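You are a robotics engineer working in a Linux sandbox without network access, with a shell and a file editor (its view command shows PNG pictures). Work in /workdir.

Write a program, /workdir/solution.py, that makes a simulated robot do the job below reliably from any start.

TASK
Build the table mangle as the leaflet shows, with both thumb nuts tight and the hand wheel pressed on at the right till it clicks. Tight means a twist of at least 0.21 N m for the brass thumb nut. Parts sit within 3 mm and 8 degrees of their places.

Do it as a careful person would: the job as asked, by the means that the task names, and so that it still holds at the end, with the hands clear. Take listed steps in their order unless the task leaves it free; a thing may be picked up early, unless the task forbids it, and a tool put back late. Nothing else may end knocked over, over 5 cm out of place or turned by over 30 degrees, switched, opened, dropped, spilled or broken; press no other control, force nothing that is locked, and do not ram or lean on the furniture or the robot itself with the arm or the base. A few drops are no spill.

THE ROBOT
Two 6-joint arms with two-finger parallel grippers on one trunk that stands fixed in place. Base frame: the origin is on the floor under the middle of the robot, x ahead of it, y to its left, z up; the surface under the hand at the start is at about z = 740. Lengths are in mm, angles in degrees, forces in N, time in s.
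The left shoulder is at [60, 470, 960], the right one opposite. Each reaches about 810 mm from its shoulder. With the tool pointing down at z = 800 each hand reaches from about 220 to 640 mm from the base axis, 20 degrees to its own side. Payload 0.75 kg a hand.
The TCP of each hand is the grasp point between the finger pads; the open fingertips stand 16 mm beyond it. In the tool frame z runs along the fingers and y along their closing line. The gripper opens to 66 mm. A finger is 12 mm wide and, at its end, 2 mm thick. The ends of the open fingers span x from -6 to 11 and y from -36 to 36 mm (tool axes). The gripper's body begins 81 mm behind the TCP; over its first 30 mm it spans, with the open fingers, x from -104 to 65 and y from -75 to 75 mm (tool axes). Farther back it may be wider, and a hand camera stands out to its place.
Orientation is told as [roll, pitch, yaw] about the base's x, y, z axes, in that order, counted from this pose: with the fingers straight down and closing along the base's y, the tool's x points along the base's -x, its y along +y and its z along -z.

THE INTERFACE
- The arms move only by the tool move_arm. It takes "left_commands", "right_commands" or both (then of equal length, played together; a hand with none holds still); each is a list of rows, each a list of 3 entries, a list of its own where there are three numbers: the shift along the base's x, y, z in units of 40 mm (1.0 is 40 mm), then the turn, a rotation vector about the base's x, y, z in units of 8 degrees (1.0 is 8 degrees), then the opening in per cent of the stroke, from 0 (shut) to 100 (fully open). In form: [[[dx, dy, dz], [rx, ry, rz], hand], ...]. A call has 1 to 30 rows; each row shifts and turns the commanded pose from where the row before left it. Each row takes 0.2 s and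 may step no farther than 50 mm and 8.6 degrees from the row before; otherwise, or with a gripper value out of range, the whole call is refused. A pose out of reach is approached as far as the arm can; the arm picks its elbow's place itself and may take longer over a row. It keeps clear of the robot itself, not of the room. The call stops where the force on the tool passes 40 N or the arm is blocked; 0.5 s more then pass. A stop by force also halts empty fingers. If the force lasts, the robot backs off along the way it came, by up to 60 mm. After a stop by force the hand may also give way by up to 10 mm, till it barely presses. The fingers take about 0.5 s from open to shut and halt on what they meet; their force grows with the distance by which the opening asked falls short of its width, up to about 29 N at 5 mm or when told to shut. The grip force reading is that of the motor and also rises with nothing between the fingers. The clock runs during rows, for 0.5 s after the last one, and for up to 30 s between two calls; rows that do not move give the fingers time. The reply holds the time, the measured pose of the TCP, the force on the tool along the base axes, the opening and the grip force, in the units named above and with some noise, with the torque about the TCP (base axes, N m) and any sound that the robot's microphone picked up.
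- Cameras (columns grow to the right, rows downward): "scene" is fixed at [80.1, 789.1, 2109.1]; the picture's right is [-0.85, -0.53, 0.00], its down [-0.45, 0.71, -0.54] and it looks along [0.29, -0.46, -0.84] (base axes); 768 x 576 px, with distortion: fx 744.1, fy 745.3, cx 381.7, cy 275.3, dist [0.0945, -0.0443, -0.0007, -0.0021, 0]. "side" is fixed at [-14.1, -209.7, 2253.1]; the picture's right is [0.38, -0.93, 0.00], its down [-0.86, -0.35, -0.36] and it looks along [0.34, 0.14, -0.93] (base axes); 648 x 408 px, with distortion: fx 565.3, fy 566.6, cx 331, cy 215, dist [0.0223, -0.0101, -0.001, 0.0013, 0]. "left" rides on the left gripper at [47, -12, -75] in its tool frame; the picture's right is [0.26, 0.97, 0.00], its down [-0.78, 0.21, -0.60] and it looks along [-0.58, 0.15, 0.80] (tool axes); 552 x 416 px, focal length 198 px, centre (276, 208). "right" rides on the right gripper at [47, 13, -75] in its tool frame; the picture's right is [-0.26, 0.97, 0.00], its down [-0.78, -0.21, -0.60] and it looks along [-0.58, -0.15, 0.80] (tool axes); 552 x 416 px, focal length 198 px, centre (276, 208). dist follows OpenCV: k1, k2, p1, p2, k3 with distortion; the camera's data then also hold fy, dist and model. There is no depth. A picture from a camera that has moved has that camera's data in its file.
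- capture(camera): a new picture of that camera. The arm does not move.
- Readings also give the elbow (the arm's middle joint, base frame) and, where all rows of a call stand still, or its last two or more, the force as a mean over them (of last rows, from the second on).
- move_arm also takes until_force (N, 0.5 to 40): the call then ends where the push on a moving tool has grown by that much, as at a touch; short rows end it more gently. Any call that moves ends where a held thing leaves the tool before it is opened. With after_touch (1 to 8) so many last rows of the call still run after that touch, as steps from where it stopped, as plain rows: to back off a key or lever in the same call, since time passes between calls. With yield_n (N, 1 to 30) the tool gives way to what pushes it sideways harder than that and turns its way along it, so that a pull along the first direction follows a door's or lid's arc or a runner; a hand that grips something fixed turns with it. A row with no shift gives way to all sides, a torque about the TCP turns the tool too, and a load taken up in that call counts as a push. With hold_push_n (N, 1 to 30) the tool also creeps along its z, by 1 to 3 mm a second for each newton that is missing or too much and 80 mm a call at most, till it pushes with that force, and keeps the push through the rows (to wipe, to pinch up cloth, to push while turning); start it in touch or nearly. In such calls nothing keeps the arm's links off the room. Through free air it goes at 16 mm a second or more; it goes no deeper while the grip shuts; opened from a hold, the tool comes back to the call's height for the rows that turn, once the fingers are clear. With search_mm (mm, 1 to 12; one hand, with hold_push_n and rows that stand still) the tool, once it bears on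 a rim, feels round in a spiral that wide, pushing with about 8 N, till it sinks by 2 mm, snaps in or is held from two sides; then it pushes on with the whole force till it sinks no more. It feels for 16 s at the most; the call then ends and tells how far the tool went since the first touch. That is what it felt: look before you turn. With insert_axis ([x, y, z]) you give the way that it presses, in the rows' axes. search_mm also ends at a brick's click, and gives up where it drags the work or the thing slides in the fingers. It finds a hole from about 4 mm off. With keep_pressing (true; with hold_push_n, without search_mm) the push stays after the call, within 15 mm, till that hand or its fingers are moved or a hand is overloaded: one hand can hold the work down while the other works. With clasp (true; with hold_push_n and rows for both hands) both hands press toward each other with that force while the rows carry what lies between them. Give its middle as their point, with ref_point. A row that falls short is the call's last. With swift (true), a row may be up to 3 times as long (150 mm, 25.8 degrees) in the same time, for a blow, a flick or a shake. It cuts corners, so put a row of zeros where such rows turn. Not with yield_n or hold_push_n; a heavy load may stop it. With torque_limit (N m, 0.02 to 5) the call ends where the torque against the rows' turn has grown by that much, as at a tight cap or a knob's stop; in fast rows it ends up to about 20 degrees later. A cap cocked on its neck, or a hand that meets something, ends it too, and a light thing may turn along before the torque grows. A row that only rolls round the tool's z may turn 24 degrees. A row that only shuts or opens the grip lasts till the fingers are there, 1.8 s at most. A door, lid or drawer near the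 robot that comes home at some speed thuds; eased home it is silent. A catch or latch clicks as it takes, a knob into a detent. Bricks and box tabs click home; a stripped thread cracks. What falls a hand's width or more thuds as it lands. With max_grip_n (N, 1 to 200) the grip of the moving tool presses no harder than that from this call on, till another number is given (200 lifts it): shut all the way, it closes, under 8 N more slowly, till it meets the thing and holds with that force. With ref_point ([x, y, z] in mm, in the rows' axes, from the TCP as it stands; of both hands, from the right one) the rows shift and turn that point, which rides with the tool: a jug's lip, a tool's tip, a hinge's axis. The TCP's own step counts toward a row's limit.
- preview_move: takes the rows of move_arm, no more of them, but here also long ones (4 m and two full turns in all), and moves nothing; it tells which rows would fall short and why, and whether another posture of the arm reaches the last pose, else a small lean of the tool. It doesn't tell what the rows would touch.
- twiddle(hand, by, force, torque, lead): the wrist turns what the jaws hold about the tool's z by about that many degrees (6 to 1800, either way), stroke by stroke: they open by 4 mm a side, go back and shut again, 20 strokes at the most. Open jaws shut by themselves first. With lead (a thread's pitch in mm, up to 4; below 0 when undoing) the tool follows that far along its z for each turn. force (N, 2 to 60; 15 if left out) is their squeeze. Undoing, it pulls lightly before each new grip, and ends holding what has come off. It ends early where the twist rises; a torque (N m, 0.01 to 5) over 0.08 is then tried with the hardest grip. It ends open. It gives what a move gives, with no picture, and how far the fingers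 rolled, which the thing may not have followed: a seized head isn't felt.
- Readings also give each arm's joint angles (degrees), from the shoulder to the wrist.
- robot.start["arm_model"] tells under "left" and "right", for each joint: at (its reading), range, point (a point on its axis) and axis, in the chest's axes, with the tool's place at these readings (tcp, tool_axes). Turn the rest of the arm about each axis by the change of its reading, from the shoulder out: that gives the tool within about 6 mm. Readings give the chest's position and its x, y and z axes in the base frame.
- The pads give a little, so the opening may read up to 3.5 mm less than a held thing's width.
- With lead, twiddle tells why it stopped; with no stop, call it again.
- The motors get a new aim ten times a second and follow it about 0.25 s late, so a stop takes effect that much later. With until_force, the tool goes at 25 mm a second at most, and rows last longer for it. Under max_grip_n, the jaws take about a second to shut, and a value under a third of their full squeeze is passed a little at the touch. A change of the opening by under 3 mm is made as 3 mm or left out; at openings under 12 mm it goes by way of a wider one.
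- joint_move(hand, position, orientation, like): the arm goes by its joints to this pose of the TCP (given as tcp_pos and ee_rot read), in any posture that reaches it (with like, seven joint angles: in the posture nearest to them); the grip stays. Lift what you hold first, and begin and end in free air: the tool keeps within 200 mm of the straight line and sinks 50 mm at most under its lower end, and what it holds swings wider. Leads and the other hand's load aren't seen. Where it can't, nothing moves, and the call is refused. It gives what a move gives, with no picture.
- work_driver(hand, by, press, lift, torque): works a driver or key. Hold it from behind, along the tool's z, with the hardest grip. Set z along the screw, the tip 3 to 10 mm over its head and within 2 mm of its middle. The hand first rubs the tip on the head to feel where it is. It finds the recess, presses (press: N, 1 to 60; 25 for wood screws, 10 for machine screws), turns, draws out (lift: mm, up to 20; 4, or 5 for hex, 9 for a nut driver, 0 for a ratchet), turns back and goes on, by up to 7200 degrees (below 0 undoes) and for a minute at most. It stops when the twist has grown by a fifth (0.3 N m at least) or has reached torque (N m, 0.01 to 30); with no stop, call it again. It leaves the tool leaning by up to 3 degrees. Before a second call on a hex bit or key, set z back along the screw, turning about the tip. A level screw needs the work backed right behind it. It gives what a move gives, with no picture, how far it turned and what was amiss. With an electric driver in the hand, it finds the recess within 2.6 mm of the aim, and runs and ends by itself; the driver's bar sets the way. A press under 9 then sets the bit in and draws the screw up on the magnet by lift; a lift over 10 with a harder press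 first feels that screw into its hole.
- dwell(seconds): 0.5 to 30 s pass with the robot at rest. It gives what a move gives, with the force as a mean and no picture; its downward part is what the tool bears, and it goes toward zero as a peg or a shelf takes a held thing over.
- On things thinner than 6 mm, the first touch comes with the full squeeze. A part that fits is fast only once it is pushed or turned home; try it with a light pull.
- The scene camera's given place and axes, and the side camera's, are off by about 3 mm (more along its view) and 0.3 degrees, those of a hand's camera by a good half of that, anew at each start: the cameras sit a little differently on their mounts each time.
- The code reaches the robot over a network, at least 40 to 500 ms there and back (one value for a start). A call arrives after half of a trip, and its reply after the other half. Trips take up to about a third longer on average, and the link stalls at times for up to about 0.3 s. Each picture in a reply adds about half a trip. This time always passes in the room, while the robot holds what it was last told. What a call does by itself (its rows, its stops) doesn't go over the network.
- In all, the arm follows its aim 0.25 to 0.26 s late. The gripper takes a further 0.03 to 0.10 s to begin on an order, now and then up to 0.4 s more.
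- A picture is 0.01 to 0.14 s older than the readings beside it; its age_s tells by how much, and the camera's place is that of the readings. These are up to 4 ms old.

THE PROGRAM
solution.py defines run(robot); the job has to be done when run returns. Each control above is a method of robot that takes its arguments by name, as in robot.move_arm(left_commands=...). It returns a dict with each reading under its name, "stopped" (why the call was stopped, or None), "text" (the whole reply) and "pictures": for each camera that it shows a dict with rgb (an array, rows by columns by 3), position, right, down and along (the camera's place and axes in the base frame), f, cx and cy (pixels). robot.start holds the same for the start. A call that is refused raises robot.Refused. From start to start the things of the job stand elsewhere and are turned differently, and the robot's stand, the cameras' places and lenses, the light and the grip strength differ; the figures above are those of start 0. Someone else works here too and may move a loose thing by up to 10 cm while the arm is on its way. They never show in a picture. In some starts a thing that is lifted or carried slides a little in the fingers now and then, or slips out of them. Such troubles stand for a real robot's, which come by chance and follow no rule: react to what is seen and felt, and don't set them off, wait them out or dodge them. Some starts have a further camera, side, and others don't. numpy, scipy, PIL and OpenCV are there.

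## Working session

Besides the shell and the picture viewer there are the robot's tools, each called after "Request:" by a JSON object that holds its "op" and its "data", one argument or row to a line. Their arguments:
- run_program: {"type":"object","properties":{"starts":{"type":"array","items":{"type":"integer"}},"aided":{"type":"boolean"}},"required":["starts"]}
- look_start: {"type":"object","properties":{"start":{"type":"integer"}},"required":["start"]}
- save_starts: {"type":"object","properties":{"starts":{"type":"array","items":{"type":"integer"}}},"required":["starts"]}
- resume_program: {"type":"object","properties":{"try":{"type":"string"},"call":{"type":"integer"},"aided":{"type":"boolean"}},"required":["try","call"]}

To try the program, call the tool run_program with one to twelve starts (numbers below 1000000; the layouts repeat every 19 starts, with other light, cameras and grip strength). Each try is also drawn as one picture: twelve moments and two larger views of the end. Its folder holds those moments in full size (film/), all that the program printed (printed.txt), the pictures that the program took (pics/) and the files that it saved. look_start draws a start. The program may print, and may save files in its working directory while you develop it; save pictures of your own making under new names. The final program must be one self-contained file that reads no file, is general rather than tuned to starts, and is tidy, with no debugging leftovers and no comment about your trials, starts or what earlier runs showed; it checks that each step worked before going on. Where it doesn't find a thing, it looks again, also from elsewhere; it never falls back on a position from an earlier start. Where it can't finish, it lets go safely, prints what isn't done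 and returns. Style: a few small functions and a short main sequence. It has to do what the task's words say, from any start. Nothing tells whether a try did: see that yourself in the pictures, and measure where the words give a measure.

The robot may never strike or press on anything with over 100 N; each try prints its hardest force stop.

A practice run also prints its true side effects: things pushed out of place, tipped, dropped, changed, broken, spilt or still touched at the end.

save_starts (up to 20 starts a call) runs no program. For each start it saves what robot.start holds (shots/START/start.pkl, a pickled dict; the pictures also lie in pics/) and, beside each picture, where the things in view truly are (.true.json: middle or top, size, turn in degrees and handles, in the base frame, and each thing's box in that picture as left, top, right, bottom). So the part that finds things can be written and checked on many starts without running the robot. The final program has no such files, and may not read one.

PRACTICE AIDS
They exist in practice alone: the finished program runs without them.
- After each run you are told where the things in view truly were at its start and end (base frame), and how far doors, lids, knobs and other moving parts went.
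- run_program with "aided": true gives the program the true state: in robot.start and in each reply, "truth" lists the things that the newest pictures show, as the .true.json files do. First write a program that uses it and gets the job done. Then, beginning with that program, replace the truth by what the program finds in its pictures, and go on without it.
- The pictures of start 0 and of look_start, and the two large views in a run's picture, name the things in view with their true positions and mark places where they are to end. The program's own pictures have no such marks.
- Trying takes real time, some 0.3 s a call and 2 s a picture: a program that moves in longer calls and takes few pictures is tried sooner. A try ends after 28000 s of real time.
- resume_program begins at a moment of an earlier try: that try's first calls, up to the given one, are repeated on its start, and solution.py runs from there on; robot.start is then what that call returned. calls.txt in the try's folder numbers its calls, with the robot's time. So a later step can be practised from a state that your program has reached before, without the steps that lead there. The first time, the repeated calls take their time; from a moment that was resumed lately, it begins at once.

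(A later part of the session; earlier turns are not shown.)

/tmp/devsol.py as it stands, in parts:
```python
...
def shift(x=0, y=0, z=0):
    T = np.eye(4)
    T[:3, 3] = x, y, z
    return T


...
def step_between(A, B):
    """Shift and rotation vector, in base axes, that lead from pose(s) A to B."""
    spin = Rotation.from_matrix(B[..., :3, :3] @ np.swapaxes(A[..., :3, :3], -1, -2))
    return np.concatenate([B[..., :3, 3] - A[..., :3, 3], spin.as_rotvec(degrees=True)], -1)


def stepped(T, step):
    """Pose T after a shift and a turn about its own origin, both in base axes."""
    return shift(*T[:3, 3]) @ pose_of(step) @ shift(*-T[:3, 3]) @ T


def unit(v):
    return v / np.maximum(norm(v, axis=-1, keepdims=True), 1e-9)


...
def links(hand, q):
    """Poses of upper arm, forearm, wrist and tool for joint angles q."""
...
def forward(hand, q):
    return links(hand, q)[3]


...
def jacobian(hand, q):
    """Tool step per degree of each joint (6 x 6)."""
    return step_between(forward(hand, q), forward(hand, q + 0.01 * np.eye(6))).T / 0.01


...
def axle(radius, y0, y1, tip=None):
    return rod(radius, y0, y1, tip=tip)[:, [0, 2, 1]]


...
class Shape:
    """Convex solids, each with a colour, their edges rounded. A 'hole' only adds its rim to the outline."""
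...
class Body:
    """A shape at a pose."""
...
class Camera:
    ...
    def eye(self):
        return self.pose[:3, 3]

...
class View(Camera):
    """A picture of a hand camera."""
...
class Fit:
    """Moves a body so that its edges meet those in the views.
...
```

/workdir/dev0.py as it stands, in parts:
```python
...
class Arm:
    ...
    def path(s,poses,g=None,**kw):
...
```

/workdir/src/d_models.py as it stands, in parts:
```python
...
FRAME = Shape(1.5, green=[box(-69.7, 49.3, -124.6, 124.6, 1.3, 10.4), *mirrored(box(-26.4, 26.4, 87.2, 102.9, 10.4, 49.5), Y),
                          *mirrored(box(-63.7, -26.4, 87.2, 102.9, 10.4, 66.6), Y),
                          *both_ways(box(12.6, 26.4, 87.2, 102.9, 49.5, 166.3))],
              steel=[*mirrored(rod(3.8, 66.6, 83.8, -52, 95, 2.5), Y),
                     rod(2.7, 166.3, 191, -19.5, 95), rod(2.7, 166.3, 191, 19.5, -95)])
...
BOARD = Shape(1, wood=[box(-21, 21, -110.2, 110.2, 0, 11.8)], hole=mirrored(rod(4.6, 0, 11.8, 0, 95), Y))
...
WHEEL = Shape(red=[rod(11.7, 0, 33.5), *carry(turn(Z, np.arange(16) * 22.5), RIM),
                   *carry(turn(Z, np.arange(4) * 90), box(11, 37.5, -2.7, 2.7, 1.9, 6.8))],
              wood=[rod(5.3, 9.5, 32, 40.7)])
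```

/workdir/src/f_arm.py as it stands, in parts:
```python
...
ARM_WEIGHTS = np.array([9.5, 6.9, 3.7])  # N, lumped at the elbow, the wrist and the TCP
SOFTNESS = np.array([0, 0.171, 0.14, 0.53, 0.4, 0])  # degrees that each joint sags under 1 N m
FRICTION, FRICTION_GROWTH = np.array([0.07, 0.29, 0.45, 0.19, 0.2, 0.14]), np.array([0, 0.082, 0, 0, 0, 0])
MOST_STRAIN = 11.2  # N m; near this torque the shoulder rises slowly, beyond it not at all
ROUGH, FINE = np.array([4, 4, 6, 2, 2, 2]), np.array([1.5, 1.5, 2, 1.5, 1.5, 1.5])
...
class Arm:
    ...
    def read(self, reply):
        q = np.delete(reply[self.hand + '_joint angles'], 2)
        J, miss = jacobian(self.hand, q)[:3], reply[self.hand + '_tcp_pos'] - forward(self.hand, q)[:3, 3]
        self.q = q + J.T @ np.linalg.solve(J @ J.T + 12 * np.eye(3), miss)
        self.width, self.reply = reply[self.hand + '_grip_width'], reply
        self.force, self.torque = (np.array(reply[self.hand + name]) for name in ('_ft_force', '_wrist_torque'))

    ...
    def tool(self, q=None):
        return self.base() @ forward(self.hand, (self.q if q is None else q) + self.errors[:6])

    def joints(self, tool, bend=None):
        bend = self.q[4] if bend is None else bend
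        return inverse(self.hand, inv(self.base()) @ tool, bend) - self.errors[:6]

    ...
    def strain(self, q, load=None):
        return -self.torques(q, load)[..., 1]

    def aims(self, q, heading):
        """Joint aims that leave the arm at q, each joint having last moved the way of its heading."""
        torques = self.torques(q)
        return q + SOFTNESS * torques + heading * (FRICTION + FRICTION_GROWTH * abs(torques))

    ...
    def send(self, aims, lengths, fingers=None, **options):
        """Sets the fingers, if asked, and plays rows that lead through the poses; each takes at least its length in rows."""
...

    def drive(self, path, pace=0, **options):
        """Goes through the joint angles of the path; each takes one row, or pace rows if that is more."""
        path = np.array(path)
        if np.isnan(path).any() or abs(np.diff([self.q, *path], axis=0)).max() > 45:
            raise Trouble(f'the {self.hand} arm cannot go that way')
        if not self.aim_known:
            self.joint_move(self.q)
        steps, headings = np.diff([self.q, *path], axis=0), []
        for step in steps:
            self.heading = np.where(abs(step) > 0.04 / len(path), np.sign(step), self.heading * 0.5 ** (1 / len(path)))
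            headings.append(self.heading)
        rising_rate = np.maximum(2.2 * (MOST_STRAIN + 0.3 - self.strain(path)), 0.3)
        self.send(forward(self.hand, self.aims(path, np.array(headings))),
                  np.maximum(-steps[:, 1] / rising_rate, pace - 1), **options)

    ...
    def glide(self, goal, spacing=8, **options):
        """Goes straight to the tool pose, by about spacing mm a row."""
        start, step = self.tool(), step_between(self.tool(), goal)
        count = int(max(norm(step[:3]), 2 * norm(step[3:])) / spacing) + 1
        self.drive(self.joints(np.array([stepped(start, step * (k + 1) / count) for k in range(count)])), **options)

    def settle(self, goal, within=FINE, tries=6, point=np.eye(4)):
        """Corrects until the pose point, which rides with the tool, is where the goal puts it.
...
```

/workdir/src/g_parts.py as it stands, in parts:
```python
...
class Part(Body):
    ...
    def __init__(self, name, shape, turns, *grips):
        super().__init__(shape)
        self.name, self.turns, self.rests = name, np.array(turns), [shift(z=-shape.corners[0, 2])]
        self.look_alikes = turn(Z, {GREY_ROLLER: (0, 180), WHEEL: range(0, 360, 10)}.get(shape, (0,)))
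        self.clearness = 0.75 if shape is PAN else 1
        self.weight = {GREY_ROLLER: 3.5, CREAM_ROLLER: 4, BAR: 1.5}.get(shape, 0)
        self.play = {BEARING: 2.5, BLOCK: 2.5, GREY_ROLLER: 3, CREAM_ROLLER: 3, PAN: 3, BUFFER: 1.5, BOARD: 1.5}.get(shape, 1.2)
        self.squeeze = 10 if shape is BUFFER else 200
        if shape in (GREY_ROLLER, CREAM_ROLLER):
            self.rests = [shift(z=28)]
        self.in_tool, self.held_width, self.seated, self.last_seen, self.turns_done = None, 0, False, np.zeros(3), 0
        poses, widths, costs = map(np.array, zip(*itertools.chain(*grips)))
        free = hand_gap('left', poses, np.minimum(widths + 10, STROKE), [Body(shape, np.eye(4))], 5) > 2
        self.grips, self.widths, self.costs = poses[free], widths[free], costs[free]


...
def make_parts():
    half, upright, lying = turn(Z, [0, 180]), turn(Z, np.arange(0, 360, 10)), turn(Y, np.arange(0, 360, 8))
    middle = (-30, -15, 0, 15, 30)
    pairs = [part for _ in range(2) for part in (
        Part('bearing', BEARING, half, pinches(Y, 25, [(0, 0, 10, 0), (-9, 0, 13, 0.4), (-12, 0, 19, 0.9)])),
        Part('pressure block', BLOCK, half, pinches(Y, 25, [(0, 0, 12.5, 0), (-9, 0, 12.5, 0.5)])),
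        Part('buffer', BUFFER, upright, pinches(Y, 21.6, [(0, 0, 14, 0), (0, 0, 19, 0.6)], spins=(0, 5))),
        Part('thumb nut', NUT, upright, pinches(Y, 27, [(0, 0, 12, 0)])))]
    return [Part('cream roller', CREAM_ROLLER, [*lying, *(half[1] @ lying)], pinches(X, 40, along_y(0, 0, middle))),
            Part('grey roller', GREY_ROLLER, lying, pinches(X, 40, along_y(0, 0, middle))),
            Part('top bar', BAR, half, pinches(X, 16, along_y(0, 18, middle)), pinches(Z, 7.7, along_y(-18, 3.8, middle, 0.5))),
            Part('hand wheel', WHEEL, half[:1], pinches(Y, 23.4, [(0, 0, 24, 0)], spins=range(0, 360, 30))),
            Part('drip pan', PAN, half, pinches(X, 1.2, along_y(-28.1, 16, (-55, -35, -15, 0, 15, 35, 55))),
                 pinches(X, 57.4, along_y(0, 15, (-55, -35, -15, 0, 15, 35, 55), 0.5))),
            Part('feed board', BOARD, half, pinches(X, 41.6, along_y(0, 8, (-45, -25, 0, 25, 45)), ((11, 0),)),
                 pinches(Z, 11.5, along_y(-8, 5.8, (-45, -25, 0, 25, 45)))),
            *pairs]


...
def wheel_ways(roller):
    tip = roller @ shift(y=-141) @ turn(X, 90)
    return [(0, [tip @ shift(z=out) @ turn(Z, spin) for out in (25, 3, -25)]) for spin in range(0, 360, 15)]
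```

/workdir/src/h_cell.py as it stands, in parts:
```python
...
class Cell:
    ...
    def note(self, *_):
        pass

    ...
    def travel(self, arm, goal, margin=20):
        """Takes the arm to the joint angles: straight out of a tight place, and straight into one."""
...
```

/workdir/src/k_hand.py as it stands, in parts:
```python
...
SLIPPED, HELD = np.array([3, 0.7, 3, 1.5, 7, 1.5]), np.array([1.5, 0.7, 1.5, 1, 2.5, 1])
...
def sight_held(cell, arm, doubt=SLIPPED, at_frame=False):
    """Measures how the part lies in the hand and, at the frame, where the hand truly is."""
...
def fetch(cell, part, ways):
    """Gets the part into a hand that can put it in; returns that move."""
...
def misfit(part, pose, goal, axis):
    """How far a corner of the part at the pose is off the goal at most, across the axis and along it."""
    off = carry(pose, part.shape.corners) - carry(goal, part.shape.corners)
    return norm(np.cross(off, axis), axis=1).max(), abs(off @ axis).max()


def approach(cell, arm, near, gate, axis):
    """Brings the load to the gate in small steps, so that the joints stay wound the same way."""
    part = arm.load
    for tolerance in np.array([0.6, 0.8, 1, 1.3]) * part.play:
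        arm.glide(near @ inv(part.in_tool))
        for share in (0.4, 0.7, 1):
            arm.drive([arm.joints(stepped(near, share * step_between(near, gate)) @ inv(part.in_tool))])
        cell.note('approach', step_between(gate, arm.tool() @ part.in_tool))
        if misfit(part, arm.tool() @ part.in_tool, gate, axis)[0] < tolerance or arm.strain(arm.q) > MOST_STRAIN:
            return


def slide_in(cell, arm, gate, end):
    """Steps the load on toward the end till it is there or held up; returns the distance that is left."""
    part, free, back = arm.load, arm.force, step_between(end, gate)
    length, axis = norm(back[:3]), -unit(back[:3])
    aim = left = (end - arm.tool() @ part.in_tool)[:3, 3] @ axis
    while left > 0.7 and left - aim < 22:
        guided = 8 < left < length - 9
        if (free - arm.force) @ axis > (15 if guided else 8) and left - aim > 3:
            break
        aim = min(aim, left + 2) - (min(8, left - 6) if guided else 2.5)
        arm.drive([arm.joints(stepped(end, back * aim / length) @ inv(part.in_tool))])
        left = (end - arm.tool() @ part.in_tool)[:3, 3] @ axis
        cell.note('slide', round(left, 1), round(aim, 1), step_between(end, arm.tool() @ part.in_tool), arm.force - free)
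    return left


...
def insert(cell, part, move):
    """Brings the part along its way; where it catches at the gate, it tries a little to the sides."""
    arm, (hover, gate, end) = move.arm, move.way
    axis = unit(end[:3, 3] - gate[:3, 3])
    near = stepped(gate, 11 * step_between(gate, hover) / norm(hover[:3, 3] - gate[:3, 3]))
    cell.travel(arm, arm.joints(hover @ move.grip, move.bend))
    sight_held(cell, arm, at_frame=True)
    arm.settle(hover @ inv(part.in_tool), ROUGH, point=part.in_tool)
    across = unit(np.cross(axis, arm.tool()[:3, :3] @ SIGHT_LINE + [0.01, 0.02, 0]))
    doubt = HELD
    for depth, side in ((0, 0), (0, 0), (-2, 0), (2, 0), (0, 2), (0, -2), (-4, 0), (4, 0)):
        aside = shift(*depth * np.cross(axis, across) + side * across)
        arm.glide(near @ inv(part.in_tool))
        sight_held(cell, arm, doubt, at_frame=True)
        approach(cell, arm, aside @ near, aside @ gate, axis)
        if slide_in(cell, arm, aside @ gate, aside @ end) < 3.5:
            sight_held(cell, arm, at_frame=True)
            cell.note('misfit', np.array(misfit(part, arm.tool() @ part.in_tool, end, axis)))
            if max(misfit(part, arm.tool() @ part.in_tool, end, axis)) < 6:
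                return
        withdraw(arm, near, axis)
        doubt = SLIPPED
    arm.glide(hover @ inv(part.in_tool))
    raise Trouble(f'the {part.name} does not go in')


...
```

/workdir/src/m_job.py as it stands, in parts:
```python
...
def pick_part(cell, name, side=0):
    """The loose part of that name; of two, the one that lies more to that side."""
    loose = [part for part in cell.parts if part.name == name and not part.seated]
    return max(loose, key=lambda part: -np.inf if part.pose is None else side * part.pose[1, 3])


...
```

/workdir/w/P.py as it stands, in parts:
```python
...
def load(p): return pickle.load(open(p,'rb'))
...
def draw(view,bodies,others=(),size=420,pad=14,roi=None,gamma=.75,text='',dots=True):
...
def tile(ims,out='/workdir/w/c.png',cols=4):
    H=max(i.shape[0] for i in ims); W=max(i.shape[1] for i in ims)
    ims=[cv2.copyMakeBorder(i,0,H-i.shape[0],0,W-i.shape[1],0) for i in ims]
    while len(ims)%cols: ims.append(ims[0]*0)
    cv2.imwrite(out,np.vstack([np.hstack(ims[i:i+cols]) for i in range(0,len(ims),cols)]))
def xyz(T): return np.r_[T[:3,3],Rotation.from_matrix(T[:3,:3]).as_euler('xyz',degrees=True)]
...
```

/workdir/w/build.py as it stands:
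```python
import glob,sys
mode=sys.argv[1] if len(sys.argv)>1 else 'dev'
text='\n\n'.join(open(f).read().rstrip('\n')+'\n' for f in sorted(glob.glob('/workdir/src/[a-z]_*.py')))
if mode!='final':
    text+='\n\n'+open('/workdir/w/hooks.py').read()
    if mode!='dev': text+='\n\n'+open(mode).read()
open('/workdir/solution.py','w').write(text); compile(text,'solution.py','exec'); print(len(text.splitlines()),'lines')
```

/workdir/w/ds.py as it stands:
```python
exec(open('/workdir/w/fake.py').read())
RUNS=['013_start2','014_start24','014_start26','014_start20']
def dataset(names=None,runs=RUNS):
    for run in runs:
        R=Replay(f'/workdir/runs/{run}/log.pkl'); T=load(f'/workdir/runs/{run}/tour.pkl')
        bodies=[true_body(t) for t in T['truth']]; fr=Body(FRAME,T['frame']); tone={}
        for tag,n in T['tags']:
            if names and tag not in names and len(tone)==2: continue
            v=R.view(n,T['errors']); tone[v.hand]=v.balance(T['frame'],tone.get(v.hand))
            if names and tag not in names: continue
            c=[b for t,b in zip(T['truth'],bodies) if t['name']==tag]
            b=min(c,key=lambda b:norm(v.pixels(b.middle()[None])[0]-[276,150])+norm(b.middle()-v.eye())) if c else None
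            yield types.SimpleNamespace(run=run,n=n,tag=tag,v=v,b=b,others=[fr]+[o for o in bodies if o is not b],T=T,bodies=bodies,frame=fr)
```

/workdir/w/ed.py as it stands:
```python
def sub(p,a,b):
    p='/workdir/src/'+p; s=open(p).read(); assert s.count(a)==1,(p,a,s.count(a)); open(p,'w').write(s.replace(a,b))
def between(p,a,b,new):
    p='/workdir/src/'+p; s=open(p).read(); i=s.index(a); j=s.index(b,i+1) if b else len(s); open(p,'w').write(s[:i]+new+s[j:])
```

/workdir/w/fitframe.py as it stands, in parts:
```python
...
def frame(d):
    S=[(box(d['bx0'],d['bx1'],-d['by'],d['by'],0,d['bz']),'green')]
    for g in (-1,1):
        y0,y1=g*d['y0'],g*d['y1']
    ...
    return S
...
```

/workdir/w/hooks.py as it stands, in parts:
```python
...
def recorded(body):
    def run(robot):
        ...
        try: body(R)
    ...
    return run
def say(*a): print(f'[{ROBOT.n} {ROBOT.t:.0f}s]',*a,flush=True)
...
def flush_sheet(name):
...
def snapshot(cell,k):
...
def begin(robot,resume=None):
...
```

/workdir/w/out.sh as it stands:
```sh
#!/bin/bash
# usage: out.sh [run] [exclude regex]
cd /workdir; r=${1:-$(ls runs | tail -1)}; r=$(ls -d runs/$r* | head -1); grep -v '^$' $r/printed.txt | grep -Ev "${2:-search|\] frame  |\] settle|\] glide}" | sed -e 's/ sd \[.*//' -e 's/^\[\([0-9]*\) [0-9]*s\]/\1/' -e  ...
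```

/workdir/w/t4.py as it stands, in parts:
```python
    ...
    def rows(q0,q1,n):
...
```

```bash
cd /workdir && cat w/lagdata.py; cat w/dims.py; sed -n 1,200p w/P.py
```

```text
exec(open('/workdir/w/P.py').read())
def q_of(r,h):
    q=np.delete(r[h+'_joint angles'],2); J,miss=jacobian(h,q)[:3],r[h+'_tcp_pos']-forward(h,q)[:3,3]
    return q+J.T@np.linalg.solve(J@J.T+12*np.eye(3),miss)
def calls(logs,tag):
    cmd={h:None for h in SIDE}; prev={}; out=[]; n=0
    for name,kw,r in logs:
        if 'refused' in r: continue
        n+=1
        if 'left_tcp_pos' not in r: continue
        for h in SIDE:
            q=q_of(r,h); path=None
            if name=='joint_move' and kw['hand']==h:
                cmd[h]=shift(*kw['position']); cmd[h][:3,:3]=(Rotation.from_euler('xyz',kw['orientation'],degrees=True).as_matrix()@turn(Y,180)[:3,:3]); path=[cmd[h]]
            elif name=='move_arm' and h+'_commands' in kw and cmd[h] is not None:
                path=[cmd[h]]
                for s,w,o in kw[h+'_commands']: path.append(stepped(path[-1],np.r_[np.round(np.array(s)*40,1),np.round(np.array(w)*8,2)]))
                cmd[h]=path[-1]
            if r['stopped'] or 'reach' in r['text']: cmd[h]=path=None
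            if path is not None and h in prev:
                A=inverse(h,np.array(path),q[4]); A=q+(A-q+180)%360-180
                out.append(dict(tag=tag,n=n,h=h,kind=name,A=A,q0=prev[h],q=q,w=r[h+'_grip_width'],gf=r[h+'_grip_force'],F=np.array(r[h+'_ft_force']),T=np.array(r[h+'_wrist_torque'])))
            prev[h]=q
    return out
if __name__=='__main__':
    D=[]
    for f in sorted(glob.glob('/workdir/runs/*/log.pkl')):
        if int(f.split('/')[3][:3])>=int(sys.argv[1]): D+=calls(load(f),f.split('/')[3])
    pickle.dump(D,open('/tmp/lag.pkl','wb')); print(len(D),collections.Counter((d['tag'],d['kind']) for d in D))
exec(open('/workdir/w/ds.py').read())
from scipy.spatial import cKDTree
def fitdims(make,p0,data,sig=2.0,rounds=(4,3,2,2,1.5,1.5),doubt=np.array([5,5,5,.7,.7,2]),first=(12,8,6,4,3),minscore=.3):
    names=list(p0); p=np.array([p0[k] for k in names],float); pz=p.copy()
    mk=lambda p: make(types.SimpleNamespace(**dict(zip(names,p))))
    S=mk(p)
    for d in data:
        d.start=d.b.pose; d.pose=Fit(Body(S,d.start),[d.v],d.others,doubt,shift(*d.b.middle()),first).pose
    for reach in rounds:
        S=mk(p); D=[]
        for k in range(len(p)):
            S2=mk(p+.02*np.eye(len(p))[k]); t=cKDTree(np.c_[S2.points,abs(S2.along)]); dist,i=t.query(np.c_[S.points,abs(S.along)])
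            D.append(np.where(dist[:,None]<.1,(S2.points[i]-S.points)/.02,0))
        D=np.stack(D,-1); tree=cKDTree(S.points); n=len(p); H=np.eye(n)/sig**2; g=-(p-pz)/sig**2; back=[]; sc=[]
        for d in data:
            b=Body(S,d.pose); pts,pix,nor,inner=outline(d.v,b,d.others,reach)
            if len(pts)<20: d.score=0; continue
            off,ok=find_edges(d.v,pix,nor,inner,min(reach,3)); d.score=(ok&(abs(off)<1)).sum()/(len(pts)+10); sc.append(d.score)
            if d.score<minscore: continue
            pts,nor,miss=pts[ok],nor[ok],off[ok]; W=carry(d.pose,pts); L=carry(inv(d.v.pose),W); c=b.middle()
            sl=(np.c_[nor,-(nor*L[:,:2]).sum(1)/L[:,2]]*d.v.focal/L[:,2:])@d.v.pose[:3,:3].T
            Jp=np.c_[sl,np.radians(np.cross(W-c,sl))]; Jd=np.einsum('nk,nkp->np',sl@d.pose[:3,:3],D[tree.query(pts)[1]])
            w=1/(1+(miss/(.3*reach))**2)/(.3*reach)**2/4
            cur=step_between(d.start@shift(*S.middle),d.pose@shift(*S.middle))
            A=Jp.T@(Jp*w[:,None])+np.diag(1/doubt**2); B=Jp.T@(Jd*w[:,None]); a=Jp.T@(miss*w)-cur/doubt**2
            H+=Jd.T@(Jd*w[:,None])-B.T@inv(A)@B; g+=Jd.T@(miss*w)-B.T@inv(A)@a; back.append((d,A,B,a,c))
        dp=np.linalg.solve(H,g); p+=dp
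        for d,A,B,a,c in back: d.pose=shift(*c)@pose_of(np.linalg.solve(A,a-B@dp))@shift(*-c)@d.pose
    print('score',np.round(np.median(sc),2),len(back),' '.join(f'{k}={v:.2f}±{s:.2f}' for k,v,s in zip(names,p,np.sqrt(np.diag(inv(H))))))
    S=mk(p)
    for d in data: d.fit=Body(S,d.pose)
    return S
def cone(r0,r1,y0,y1): return rod(r0,y0,y1,tip=r1)[:,[0,2,1]]
"dev helpers on top of the production modules"
import glob,pickle,json,time,sys,os,types
for f in sorted(glob.glob('/workdir/src/[a-z]_*.py')): exec(compile(open(f).read(),f,'exec'))
np.set_printoptions(precision=2,suppress=True,linewidth=200)
def load(p): return pickle.load(open(p,'rb'))
CAL2={'left':np.array([.44,.11,-.03,.39,-1.43,1.1,-.4,-.68,2.12,0,0,0]),'right':np.array([.13,.46,-.39,-1.88,1.25,3.38,-.1,.83,-2.99,-.1,.19,.16])}
def mkview(pic,r,h,err=None):
    arm=Arm(types.SimpleNamespace(start={**r,'pictures':{h:pic}}),h)
    if err is not None: arm.errors=err
    return View(arm,pic)
def old(k,run='005'):
    o=load(f'/workdir/runs/{run}_start2/{k}.pkl'); return mkview(o['pic'],o['r'],o['hand'],CAL2[o['hand']])
def draw(view,bodies,others=(),size=420,pad=14,roi=None,gamma=.75,text='',dots=True):
    U=[outline(view,b,[o for o in others if o is not b],0)[1] for b in bodies]; A=np.vstack(U)
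    if roi is None and len(A)==0: roi=(0,0,552,416)
    if roi is None:
        c=(A.min(0)+A.max(0))/2; w=(A.max(0)-A.min(0)).max()/2+pad; roi=(*np.maximum(c-w,0).astype(int),*(c+w).astype(int))
    x0,y0,x1,y1=roi; im=(255*(np.float32(view.rgb[y0:y1,x0:x1,::-1])/255)**gamma).astype(np.uint8); s=size/max(im.shape[:2])
    im=cv2.resize(im,None,fx=s,fy=s,interpolation=cv2.INTER_CUBIC)
    for u in A if dots else []: cv2.circle(im,tuple(int(v) for v in np.round(((u-[x0,y0]+.5)*s-.5)*16)),int(min(18,6+3*s)),(255,0,255),-1,cv2.LINE_AA,4)
    im=cv2.rotate(im,cv2.ROTATE_180); cv2.putText(im,text,(4,14),0,.5,(0,255,255),1); return im
def tile(ims,out='/workdir/w/c.png',cols=4):
    H=max(i.shape[0] for i in ims); W=max(i.shape[1] for i in ims)
    ims=[cv2.copyMakeBorder(i,0,H-i.shape[0],0,W-i.shape[1],0) for i in ims]
    while len(ims)%cols: ims.append(ims[0]*0)
    cv2.imwrite(out,np.vstack([np.hstack(ims[i:i+cols]) for i in range(0,len(ims),cols)]))
def xyz(T): return np.r_[T[:3,3],Rotation.from_matrix(T[:3,:3]).as_euler('xyz',degrees=True)]
SH={'drip pan':PAN,'wooden bearing':BEARING,'pressure block':BLOCK,'rubber buffer':BUFFER,'grey roller':GREY_ROLLER,'cream roller':CREAM_ROLLER,'top bar':BAR,'feed board':BOARD,'brass thumb nut':NUT,'hand wheel':WHEEL}
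def true_body(t):
    "lying parts only"
    S=SH[t['name']]; yaw=t['yaw']+90
    if 'roller' in t['name']: yaw=(t['yaw']+90)%180-90
    return Body(S,shift(*t['centre'])@turn(Z,yaw)@shift(*-S.middle))
```

```bash
cd /workdir && python w/lagdata.py 32 && cat > /tmp/a.py <<'EOF'
exec(open('/workdir/w/P.py').read())
D=load('/tmp/lag.pkl'); rows=[]
for d in D:
    h,q=d['h'],d['q']; J=jacobian(h,q)
    tau=np.degrees(J[:3].T@d['F'])/1000+J[3:].T@d['T']
    nud=links(h,q[None]+0.01*np.eye(7,6))[1:]; e=np.stack([l[...,2,3] for l in nud],-1)@ARM_WEIGHTS; g=np.degrees(e[:6]-e[6:])/10
    rows.append((d['A'][-1]-q,tau,g,d['tag'],d['n']))
L,T,G=[np.array([r[k] for r in rows]) for k in range(3)]
for j in range(6):
    A=np.c_[-T[:,j],G[:,j],np.ones(len(L))]; ok=abs(L[:,j])<15
    c=np.linalg.lstsq(A[ok],L[ok,j],rcond=None)[0]; print(j,np.round(c,3),'res',np.std(L[ok,j]-A[ok]@c).round(2),'tau sd',T[:,j].std().round(2),'range',T[:,j].min().round(1),T[:,j].max().round(1))
# tip position
import types
views=[]
for k in (1,2,3):
    v=View.__new__(View); v.__dict__=load(f'/workdir/runs/036_start20/tip{k}.pkl'); views.append(v)
F=load('/workdir/runs/033_start20/snap_13.pkl')['frame']; print(xyz(F))
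S=Shape(steel=[axle(4.6,-137,-108),axle(3.3,-141,-137,4.6)])
ims=[]
for vs in ([views[0]],[views[1]],[views[2]],views):
    f=Fit(Body(S,F@shift(z=70)),vs,[Body(FRAME,F)],np.array([2,4,2,.01,.01,.01]),F@shift(0,-135,70),(5,3,2,2,1.5)); print(f.step,f.score,f.met,np.sqrt(np.diag(inv(f.weight))))
tile([draw(v,[f.body],size=400) for v in views],cols=3)
EOF
python /tmp/a.py
```

```text
364 Counter({('032_start20', 'move_arm'): 172, ('033_start20', 'move_arm'): 84, ('032_start20', 'joint_move'): 34, ('036_start20', 'joint_move'): 33, ('033_start20', 'joint_move'): 17, ('036_start20', 'move_arm'): 10, ('034_start20', 'joint_move'): 8, ('034_start20', 'move_arm'): 6})
0 [ 0.05  0.   -0.04] res 0.11 tau sd 0.47 range -1.4 1.4
1 [ 0.27  0.01 -1.11] res 0.85 tau sd 1.13 range -8.9 3.4
2 [0.35 0.22 0.19] res 0.44 tau sd 0.89 range -5.4 2.3
3 [ 0.34  0.96 -0.  ] res 0.32 tau sd 0.11 range -0.5 0.3
4 [-0.07  0.2  -0.01] res 0.33 tau sd 0.69 range -2.2 1.3
5 [4.74 0.   0.1 ] res 0.37 tau sd 0.04 range -0.3 0.1
[590.37 146.52 739.88   0.     0.    -0.33]
[ 0.83 -6.6   0.66  0.   -0.    0.  ] 0.6288659793814433 61 [0.07 1.04 0.24 0.01 0.01 0.01]
[-3.66 -0.45  0.48 -0.   -0.    0.  ] 0.6447368421052632 49 [0.62 0.19 0.2  0.01 0.01 0.01]
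[ 0.91 -2.02  4.94  0.   -0.   -0.  ] 0.5897435897435898 46 [0.08 0.31 0.67 0.01 0.01 0.01]
[ 1.15  0.42 -0.92 -0.   -0.    0.  ] 0.5454545454545454 126 [0.06 0.08 0.07 0.01 0.01 0.01]
```

View /workdir/w/c.png

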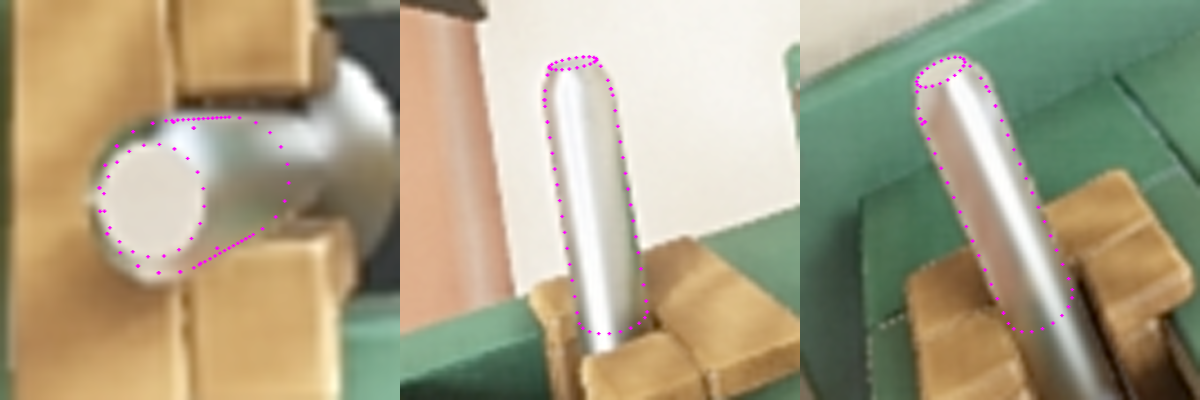

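```bash
cd /workdir && python - <<'EOF'
exec(open('/workdir/w/ed.py').read())
sub('f_arm.py',"FRICTION, FRICTION_GROWTH","GIVE = np.array([0.55, 0.27, 0.3, 1.2, 0.37, 0])  # the same for what the hand pushes against\nFRICTION, FRICTION_GROWTH")
sub('f_arm.py','''    def drive(self, path, pace=0, **options):
        """Goes through the joint angles of the path; each takes one row, or pace rows if that is more."""''','''    def drive(self, path, pace=0, push=np.zeros(3), **options):
        """Goes through the joint angles of the path; each takes one row, or pace rows if that is more.

        The joints lead by as much more as they give way when the hand exerts the force push."""''')
sub('f_arm.py','''        self.send(forward(self.hand, self.aims(path, np.array(headings))),''','''        lead = GIVE * np.degrees(push @ jacobian(self.hand, path[-1])[:3]) / 1000
        self.send(forward(self.hand, self.aims(path, np.array(headings)) + lead),''')
EOF
cat > w/cur.py <<'EOF'
def job(robot):
    c,k=begin(robot,'/workdir/runs/034_start20/snap_20.pkl')
    arm=c.arms['right']; part=arm.load; way=pickle.load(open('/workdir/runs/034_start20/way.pkl','rb'))
    hover,gate0,end=[shift(1.1,0,-0.9)@T for T in way]
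    try:
        axis=unit(end[:3,3]-shift(1.1,0,-0.9)[:3,3]-way[1][:3,3])
        for off in ((0,0),(0,1.5),(0,-1.5),(1.5,0),(-1.5,0),(1.5,1.5),(-1.5,1.5),(1.5,-1.5),(-1.5,-1.5)):
            gate=shift(off[0],0,off[1])@gate0; near=shift(*-11*axis)@gate
            arm.glide(near @ inv(part.in_tool)); sight_held(c,arm,HELD,at_frame=True)
            approach(c,arm,near,gate,axis)
            free=arm.force
            for d in np.arange(1.5,50,1.5):
                goal=shift(*d*axis)@gate
                arm.drive([arm.joints(goal@inv(part.in_tool))]); s=step_between(gate0,arm.tool()@part.in_tool)
                say(off,d,s,arm.force-free,'click' in arm.reply['text'])
                if d-s[1]>3.5: break
            if s[1]>9: break
        v=sight_held(c,arm,SLIPPED,at_frame=True); say(step_between(gate0,arm.tool()@part.in_tool))
        snapshot(c,21); pickle.dump((hover,gate0,end,free),open('way.pkl','wb'))
    finally: flush_sheet('w')
run=recorded(job)
EOF
python w/build.py w/cur.py
```

```text
1733 lines
```

Request:
{"op": "resume_program", "data": {
  "try": "034_start20",
  "call": 1429
}}

```text
start 20: the program ran to its end; ended at 2050 s after 101 calls; force stops 0; side effects: mangle wheel is still touched; picture: runs/037_start20/film.png
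truly, at the start (base frame, mm): drip pan middle [412.0, -161.0, 752.0], turned -107.0 degrees; wooden bearing middle [413.0, 309.0, 753.0], turned -79.0 degrees; pressure block middle [469.0, 88.0, 754.0], turned -125.0 degrees; rubber buffer middle [412.0, 21.0, 752.0], turned -70.0 degrees; wooden bearing middle [423.0, 239.0, 753.0], turned -70.0 degrees; pressure block middle [463.0, 170.0, 754.0], turned -108.0 degrees; rubber buffer middle [471.0, -40.0, 752.0], turned -72.0 degrees; grey roller middle [694.0, 465.0, 768.0], turned -152.0 degrees; cream roller middle [612.0, 438.0, 768.0], turned 28.0 degrees; top bar middle [491.0, 451.0, 753.0], turned -91.0 degrees; feed board middle [385.0, 477.0, 746.0], turned -81.0 degrees; brass thumb nut middle [562.0, -89.0, 748.0], turned -70.0 degrees; brass thumb nut middle [502.0, -142.0, 748.0], turned -125.0 degrees; hand wheel middle [596.0, -208.0, 757.0], turned -103.0 degrees
truly, at the end (base frame, mm): drip pan middle [591.0, 147.0, 764.0], turned -90.0 degrees; wooden bearing middle [590.0, 246.0, 803.0], turned -90.0 degrees; pressure block middle [590.0, 55.0, 876.0], turned -90.0 degrees; wooden bearing middle [591.0, 56.0, 803.0], turned -90.0 degrees; pressure block middle [590.0, 246.0, 876.0], turned 90.0 degrees; rubber buffer middle [590.0, 55.0, 893.0], turned -45.0 degrees; grey roller middle [591.0, 136.0, 810.0], turned 0.0 degrees; cream roller middle [589.0, 150.0, 849.0], turned 0.0 degrees; top bar middle [589.0, 151.0, 920.0], turned -90.0 degrees; feed board middle [538.0, 149.0, 814.0], turned -90.0 degrees; brass thumb nut middle [570.0, 245.0, 924.0], turned 36.0 degrees; brass thumb nut middle [609.0, 55.0, 924.0], turned -94.0 degrees; hand wheel middle [594.0, 1.0, 807.0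], turned -179.0 degrees; mangle leaflet middle [811.0, -235.0, 873.0], turned -92.0 degrees
```

```bash
cd /workdir && w/out.sh 037 'XXXX'
```

```text
1431 held hand wheel right 0.71 291 [-0.4 0.4 0.2 -0.1 0.1 -0.1]
1431 frame right 0.67 70 [ 0.2 0. -0.1 0. -0.1 0. ]
1435 approach [-0.5 -0.6 -2.1 -0.2 -0.1 0.2]
1439 approach [-0.4 -1. -2. -0.1 -0.1 0.3]
1443 approach [-1.1 -1.1 -2.2 -0.5 -0.1 0. ]
1447 approach [-0.6 -0.6 -1.5 -0.4 -0.3 0.1]
1448 (0, 0) 1.5 [-0.5 1.1 -1.7 -0.4 -0.2 0.1] [0.5 0.6 0.5] False
1449 (0, 0) 3.0 [-0.4 2.6 -1.9 -0.4 -0.3 0.1] [ 1.2 0. -0.3] False
1450 (0, 0) 4.5 [-0.3 2.6 -2.1 -0.4 -0.2 0.1] [-0.2 -0.6 -0.4] False
1451 (0, 0) 6.0 [ 1.2 2.9 -2.4 -0.3 -0.3 0. ] [-0.4 -2.8 0.4] False
1452 (0, 0) 7.5 [ 2.4 3.1 -2.4 -0.3 -0.2 -0.2] [-0.5 -2.4 0.7] False
1454 held hand wheel right 0.69 285 [ 0.2 0.5 -0.1 -0.1 -0.1 -0. ]
1454 frame right 0.64 71 [ 0.1 -0.1 0.1 0. -0. 0. ]
1458 approach [-0.2 -0.7 -1.3 -0.3 -0.2 -0.1]
1462 approach [ 0. -0.4 -2. -0.4 0. 0.1]
1466 approach [ 0. -0.9 -1.4 -0.2 0. 0. ]
1470 approach [-0.4 -0.5 -0.9 -0. -0.1 0.1]
1471 (0, 1.5) 1.5 [-0.4 0.4 0.7 0. -0.1 0.1] [0.1 0.2 1.5] False
1472 (0, 1.5) 3.0 [-0.3 2. 0.3 -0. -0. 0.1] [-0.6 0. 0.5] False
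1473 (0, 1.5) 4.5 [ 0.2 3.6 -0.3 -0. -0. -0. ] [-1.2 -0.9 0.9] False
1474 (0, 1.5) 6.0 [ 0.7 4.3 0.2 -0.3 -0.1 0. ] [-3.8 -3.1 0.5] False
1475 (0, 1.5) 7.5 [ 1.4 4.7 -0.7 -0.4 -0.1 -0.3] [-3.9 -3.8 2.4] False
1476 (0, 1.5) 9.0 [ 1.9 5.3 -1.3 -0.6 0. -0.1] [-3.4 -2.3 0.4] False
1478 held hand wheel right 0.30 123 [ 0. -0.5 -1.2 -0.2 1.7 0.4]
1478 frame right 0.65 66 [-0.1 0.1 0.4 -0. -0. -0.1]
1482 approach [-0.4 -0.9 -1.9 -0.4 -0.1 0. ]
1486 approach [-0.2 -0.6 -1.6 -0.2 -0. -0.1]
1490 approach [-0.6 -0.2 -1.9 -0.1 0.2 -0.1]
1494 approach [-1.1 -0.5 -1.4 -0.4 -0.1 0.1]
1495 (0, -1.5) 1.5 [-0.6 0.6 -3.5 -0.2 0. 0. ] [-0.3 0.1 0.5] False
1496 (0, -1.5) 3.0 [-0.2 1.9 -3.3 -0.1 -0. 0.1] [-0.6 1. -0.1] False
1497 (0, -1.5) 4.5 [ 0.7 2.9 -3.1 -0.2 -0.1 0.1] [-0.8 -0.4 0.1] False
1498 (0, -1.5) 6.0 [ 1.3 3. -3.3 -0.3 0. -0.1] [-0.4 0.2 -0.2] False
1499 (0, -1.5) 7.5 [ 2.1 5.1 -1.1 -0.2 -0.2 -0.1] [-2.1 -3.1 1.5] False
1500 (0, -1.5) 9.0 [ 2.5 5.6 -2. -0.2 -0.2 -0.1] [-3.5 -3.7 1.6] False
1501 (0, -1.5) 10.5 [ 3.5 6.2 -2.8 -0.3 -0.2 -0.2] [-3.5 -3.9 2.3] False
1503 held hand wheel right 0.26 107 [ 0.8 -0.1 -0.6 -0.2 -0.1 0.3]
1503 frame right 0.59 63 [ 0.4 -0.1 -0.1 0. 0. -0. ]
1507 approach [-0.6 -0.8 -0.7 -0.3 -0. -0. ]
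1511 approach [-0.9 -0.5 -1.9 -0. -0.1 0.1]
1515 approach [-0.7 -1. -1.6 -0.3 -0. 0.1]
1519 approach [-0.9 -0.3 -2.1 -0.1 -0.1 0.3]
1520 (1.5, 0) 1.5 [ 1.3 0.6 -1. -0.2 0.1 0.2] [ 0.8 -0.9 -0.5] False
1521 (1.5, 0) 3.0 [ 1.9 2.7 -1.1 -0. -0. -0.1] [ 0.9 -0.2 -0.8] False
1522 (1.5, 0) 4.5 [ 2.3 2.9 -0.6 -0.3 -0.2 -0. ] [-0.4 -0.7 -0.5] False
1523 (1.5, 0) 6.0 [ 2. 4.3 -2.2 -0.3 -0.1 -0. ] [ 0.6 -0.7 -0.2] False
1524 (1.5, 0) 7.5 [ 2.3 4.8 -2.5 -0.2 -0.1 -0. ] [ 0.6 -0.4 -0.7] False
1525 (1.5, 0) 9.0 [ 2.6 6.7 -2.3 -0.1 -0.2 -0.1] [ 0.6 -1.2 -0.1] False
1526 (1.5, 0) 10.5 [ 2.9 7.7 -1.9 -0.4 0.1 -0.2] [ 1.2 -1.8 -1.2] False
1527 (1.5, 0) 12.0 [ 2.7 9.3 -2. -0.3 -0.1 -0.2] [ 0.2 -1. 0.7] False
1528 (1.5, 0) 13.5 [ 2.9 10.1 -1.9 -0.2 -0.2 -0.2] [-1.2 -4.2 2.5] False
1529 (1.5, 0) 15.0 [ 3. 10.2 -2. -0.3 -0.3 -0.1] [-7.7 -8.7 4.2] False
1530 held hand wheel right 0.67 260 [ 0.5 -0.1 1.6 -0.2 -14.1 -0.3]
1530 frame right 0.43 55 [-0.2 -0.4 0.3 0. -0. 0. ]
1530 [-0.7 10.1 1.2 9.4 -0.5 10.2]
1530 == SNAP 21
cpu 6 calls 1530
```

```bash
cd /workdir && python - <<'EOF'
exec(open('/workdir/w/ed.py').read())
sub('g_parts.py',"BAR: 1.5}","BAR: 1.5, BOARD: 0.7, WHEEL: 0.7}")
sub('g_parts.py',"[(0, 0, 24, 0)], spins=range(0, 360, 30))","[(0, 0, 15, 0), (0, 0, 20, 1)], ((3, 0),), range(15, 360, 30))")
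between('k_hand.py','def approach','def slide_in','''def approach(cell, arm, near, gate, axis):
    """Brings the load to the gate in small steps, so that the joints stay wound the same way.

    Returns the shift by which the arm has to be led to get there."""
    part, lead = arm.load, np.eye(4)
    for gain, tolerance in zip((0.7, 0.4, 0.3, 0.2), np.array([0.6, 0.8, 1, 1.3]) * part.play):
        arm.glide(lead @ near @ inv(part.in_tool))
        for share in (0.4, 0.7, 1):
            arm.drive([arm.joints(lead @ stepped(near, share * step_between(near, gate)) @ inv(part.in_tool))])
        pose = arm.tool() @ part.in_tool
        cell.note('approach', step_between(gate, pose), lead[:3, 3])
        if misfit(part, pose, gate, axis)[0] < tolerance or arm.strain(arm.q) > MOST_STRAIN:
            break
        lead = shift(*np.clip(gain * (gate - pose)[:3, 3], -3, 3)) @ lead
    return lead


''')
sub('k_hand.py','''        approach(cell, arm, aside @ near, aside @ gate, axis)
''','''        aside = approach(cell, arm, aside @ near, aside @ gate, axis) @ aside
''')
EOF
cat > w/cur.py <<'EOF'
def job(robot):
    c,k=begin(robot,'/workdir/runs/033_start20/snap_13.pkl')
    part=pick_part(c,'hand wheel'); ways=[(cost,c.frame.pose@np.array(w)) for cost,w in wheel_ways(shift(1.1,0,69.1))]
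    try:
        move=fetch(c,part,ways)
        arm,(hover,gate,end)=move.arm,move.way
        c.travel(arm, arm.joints(hover @ move.grip, move.bend))
        sight_held(c, arm, at_frame=True)
        arm.settle(hover @ inv(part.in_tool), ROUGH, point=part.in_tool)
        axis=unit(end[:3,3]-gate[:3,3]); near=shift(*-11*axis)@gate
        arm.glide(near @ inv(part.in_tool)); v=sight_held(c,arm,HELD,at_frame=True)
        say(arm.q,part.in_tool,arm.tool())
        lead=approach(c,arm,near,gate,axis)
        pickle.dump((move.way,lead),open('way.pkl','wb')); snapshot(c,20)
        free=arm.force; push=0; depth=0
        for k in range(45):
            goal=lead@shift(*(depth+1.3)*axis)@gate
            arm.drive([arm.joints(goal@inv(part.in_tool))],push=push*axis); s=step_between(gate,arm.tool()@part.in_tool)
            say(push,s,arm.force-free,arm.torque,'click' in arm.reply['text'])
            if 'click' in arm.reply['text']: say(arm.reply['text']); break
            push=min(push+2,30) if s[1]-depth<0.4 else push; depth=max(depth,s[1])
            if norm(s[[0,2]])>4: break
        v=sight_held(c,arm,SLIPPED,at_frame=True); say(step_between(gate,arm.tool()@part.in_tool))
        snapshot(c,21)
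    finally: flush_sheet('w')
run=recorded(job)
EOF
python w/build.py w/cur.py
```

```text
1743 lines
```

Request:
{"op": "resume_program", "data": {
  "try": "033_start20",
  "call": 1408
}}

```text
start 20: the program ran to its end; ended at 2005 s after 67 calls; force stops 0; side effects: mangle wheel is still touched; picture: runs/038_start20/film.png
truly, at the start (base frame, mm): drip pan middle [412.0, -161.0, 752.0], turned -107.0 degrees; wooden bearing middle [413.0, 309.0, 753.0], turned -79.0 degrees; pressure block middle [469.0, 88.0, 754.0], turned -125.0 degrees; rubber buffer middle [412.0, 21.0, 752.0], turned -70.0 degrees; wooden bearing middle [423.0, 239.0, 753.0], turned -70.0 degrees; pressure block middle [463.0, 170.0, 754.0], turned -108.0 degrees; rubber buffer middle [471.0, -40.0, 752.0], turned -72.0 degrees; grey roller middle [694.0, 465.0, 768.0], turned -152.0 degrees; cream roller middle [612.0, 438.0, 768.0], turned 28.0 degrees; top bar middle [491.0, 451.0, 753.0], turned -91.0 degrees; feed board middle [385.0, 477.0, 746.0], turned -81.0 degrees; brass thumb nut middle [562.0, -89.0, 748.0], turned -70.0 degrees; brass thumb nut middle [502.0, -142.0, 748.0], turned -125.0 degrees; hand wheel middle [596.0, -208.0, 757.0], turned -103.0 degrees
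truly, at the end (base frame, mm): drip pan middle [591.0, 147.0, 764.0], turned -90.0 degrees; wooden bearing middle [590.0, 246.0, 803.0], turned -90.0 degrees; pressure block middle [590.0, 55.0, 876.0], turned -90.0 degrees; wooden bearing middle [590.0, 55.0, 803.0], turned -90.0 degrees; pressure block middle [590.0, 245.0, 876.0], turned 90.0 degrees; rubber buffer middle [591.0, 55.0, 893.0], turned -45.0 degrees; grey roller middle [591.0, 137.0, 810.0], turned 0.0 degrees; cream roller middle [589.0, 151.0, 850.0], turned 0.0 degrees; top bar middle [589.0, 151.0, 920.0], turned -90.0 degrees; feed board middle [538.0, 149.0, 814.0], turned -90.0 degrees; brass thumb nut middle [570.0, 245.0, 924.0], turned 36.0 degrees; brass thumb nut middle [609.0, 55.0, 924.0], turned -94.0 degrees; hand wheel middle [592.0, 10.0, 810.0], turned -180.0 degrees; mangle leaflet middle [811.0, -235.0, 873.0], turned -92.0 degrees
```

```bash
cd /workdir && w/out.sh 038 'XXXX'
```

```text
1408 take:r c2.5 w23 t30 az31^ L1 z-2
1418 loose hand wheel right 0.75 432 [-0.1 -0. 0.3 0.2 -0. 0.1]
1419 settle [-0.5 -1.3 -1.9 0.1 0.1 0.1]
1420 glide [-0.5 0.2 -0.5 -0.3 0.2 0.1]
1421 loose hand wheel right 0.69 345 [ 0.2 -0.4 -0.3 0. 0. -0.2]
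1422 settle [-0. 1.3 -0.3 0.1 0.2 0.1]
1423 width 23.2 23.4 33.1 [-0.2 0.6 -0.4 -0.1 0. 0.2]
1425 held hand wheel right 0.76 303 [ 0.3 0.6 -0.1 0.1 0.1 0.1]
1425 put:r c1.1 w23 t75 az63v L5 z69
1432 held hand wheel right 0.69 277 [ 0. 0.3 0.4 0.3 -0. 0. ]
1432 frame right 0.75 70 [ 0.5 -0.3 -1. 0.1 0. 0. ]
1434 held hand wheel right 0.70 278 [ 0. -0.4 -0.5 0.1 0.2 0.2]
1434 frame right 0.56 53 [ 0.2 0.6 -1.2 -0.1 -0. -0.2]
1434 [ 31. 59.5 71.7 125.8 38.1 157.1] [[ 0.6 0.6 0.5 -6.7]
 [ 0.7 -0.7 0. 0.4]
 [ 0.4 0.3 -0.9 20.7]
 [ 0. 0. 0. 1. ]] [[ 0.7 -0.5 0.4 586.9]
 [ -0.5 -0. 0.9 -28.1]
 [ -0.4 -0.9 -0.3 811.4]
 [ 0. 0. 0. 1. ]]
1438 approach [ 0.7 -0.6 -0.2 -0. -0.1 0. ] [0. 0. 0.]
1442 approach [-0.6 -0.2 -0.5 0. -0.2 0.2] [-0.5 0.4 0.1]
1446 approach [-0.4 0. 0.3 -0.1 -0.1 -0.2] [-0.2 0.5 0.3]
1446 == SNAP 20
1447 0 [-0.4 1.4 -0.4 -0.1 -0.2 -0.1] [-1.3 -1.1 -1.5] [ 0. -0. 0.] False
1448 0 [-0. 2.5 -0.8 -0.1 -0.1 -0.2] [-0.7 -1.1 -1. ] [0. 0. 0.] False
1449 0 [-0.5 4.1 -1.1 -0.1 -0.1 -0.2] [ 0.3 -1.5 -0.5] [ 0.1 -0. 0. ] False
1450 0 [-0.1 5.7 -0.5 -0.1 -0.2 -0.2] [-1.7 -1.3 -1.1] [-0. 0. 0.1] False
1451 0 [ 0.6 6.4 -0.4 -0. -0. -0. ] [-2.8 -1.9 0.7] [-0. 0. 0.] False
1452 0 [ 0.8 6.6 -0. -0. -0.1 -0.1] [-1.2 -1.9 -1.6] [-0.1 0. 0. ] False
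1453 2 [ 0.9 6.7 -0. -0.1 -0.1 -0.1] [-1.3 -4.4 -0.4] [ 0.1 -0. 0.1] False
1454 4 [-1.6 10.1 0.6 0. -0.2 0.2] [ 1.4 -1.9 -2.7] [-0. 0. -0.1] False
1455 4 [-1.7 13.9 0.6 -0.2 -0.4 0.5] [ 0. -1.8 -1.4] [-0. 0. -0.] False
1456 4 [-1.8 18.1 0.4 -0.1 -0.2 0.4] [ 0.5 -1.5 -1.2] [-0. -0. -0.1] False
1457 4 [ 0.3 19.3 0.3 0.2 -0.1 0.1] [-2.9 -4.3 0. ] [0.1 0. 0. ] False
1458 4 [ 0.7 19.7 0.1 -0. 0.1 0.1] [-3.4 -6.7 0.8] [0.2 0. 0.1] False
1459 4 [ 0.9 20. -0. -0.2 -0.1 0. ] [-4.5 -6.5 -1.1] [ 0.1 -0. 0.1] False
1460 6 [ 0.8 20.1 -0.1 -0.2 -0.1 0. ] [-5.5 -9.9 -0.2] [ 0. -0. 0.] False
1461 8 [ 0.8 20.7 -0.2 -0.1 0.1 -0. ] [ -4.5 -10.1 0.5] [ 0. -0. 0.] False
1462 8 [ 0.7 21. -0.1 -0.2 -0.2 0.1] [-2.7 -8.7 -2. ] [0.1 0. 0.1] False
1463 10 [ 0.9 21.5 -0.1 -0.2 -0.5 -0.1] [ -8.6 -15.1 1.3] [-0.1 0.1 -0. ] False
1464 10 [ 0.8 21.4 -0. -0.2 -0.2 0.1] [ -5.5 -13.3 0.1] [-0. 0. -0.1] False
1465 12 [ 0.8 21.5 -0. -0.2 -0.2 0.1] [ -6.6 -13.8 -2.9] [-0. -0. 0.1] False
1466 14 [ 0.7 21.8 -0.2 -0.3 -0.1 0.1] [ -5.8 -17.2 -1.2] [-0. 0. -0.] False
1467 16 [ 0.7 22.1 -0.3 -0.4 -0.5 0.1] [ -7.3 -18.3 1.5] [-0.1 0. -0.1] False
1468 18 [ 0.7 22.2 -0.3 -0.4 -0.5 0.1] [ -6.8 -18. -0.5] [-0.1 -0. 0. ] False
1469 20 [ 0.7 22.5 -0.3 -0.4 -0.4 0.1] [ -5.8 -20.6 -1.1] [-0. -0. -0.] False
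1470 22 [ 0.8 22.7 -0.3 -0.4 -0.2 0.1] [ -4.7 -20. -2.3] [-0. -0. -0.] False
1471 24 [ 0.8 23.2 0. -0.4 -0.4 0.1] [ -2.3 -18.6 -4.7] [-0.1 0. 0. ] False
1472 24 [ 0.6 24.1 0.3 -0.3 -0.3 0.2] [ -4.4 -19.3 -2.2] [-0.1 0. -0.1] False
1473 24 [ 0.8 25. 0.1 -0.2 -0.3 0.3] [ -5.7 -21.3 0.9] [ 0. -0. 0.] False
1474 24 [ 1. 25.1 -0.2 -0.4 -0.5 0.2] [ -2.6 -20. -4.7] [-0. 0. 0.] False
Traceback (most recent call last):
 File "solution.py", line 1674, in run
 try: body(R)
 ~~~~^^^
 File "solution.py", line 1735, in job
 arm.drive([arm.joints(goal@inv(part.in_tool))],push=push*axis); s=step_between(gate,arm.tool()@part.in_tool)
 ~~~~~~~~~^^^^^^^^^^^^^^^^^^^^^^^^^^^^^^^^^^^^^^^^^^^^^^^^^^^^^
 File "solution.py", line 701, in drive
 self.send(forward(self.hand, self.aims(path, np.array(headings)) + lead),
 ~~~~~~~~~^^^^^^^^^^^^^^^^^^^^^^^^^^^^^^^^^^^^^^^^^^^^^^^^^^^^^^^^^^^^^^^^
 File "solution.py", line 681, in send
 self.take_in(self.robot.move_arm(**{self.hand + '_commands': rows[i:i + 30]}, **options))
 ~~~~~~~~~~~~^^^^^^^^^^^^^^^^^^^^^^^^^^^^^^^^^^^^^^^^^^^^^^^^^^^^^^^^^^^^^^^^^^^^^^^^^^^^^
 File "solution.py", line 666, in take_in
 raise Stopped(f'the {self.hand} arm was {reply["stopped"]}')
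<run_path>.Stopped: the right arm was stopped in row 1 (right hand): the arm was blocked; the commanded pose is now the measured one
cpu 8 calls 1475
```

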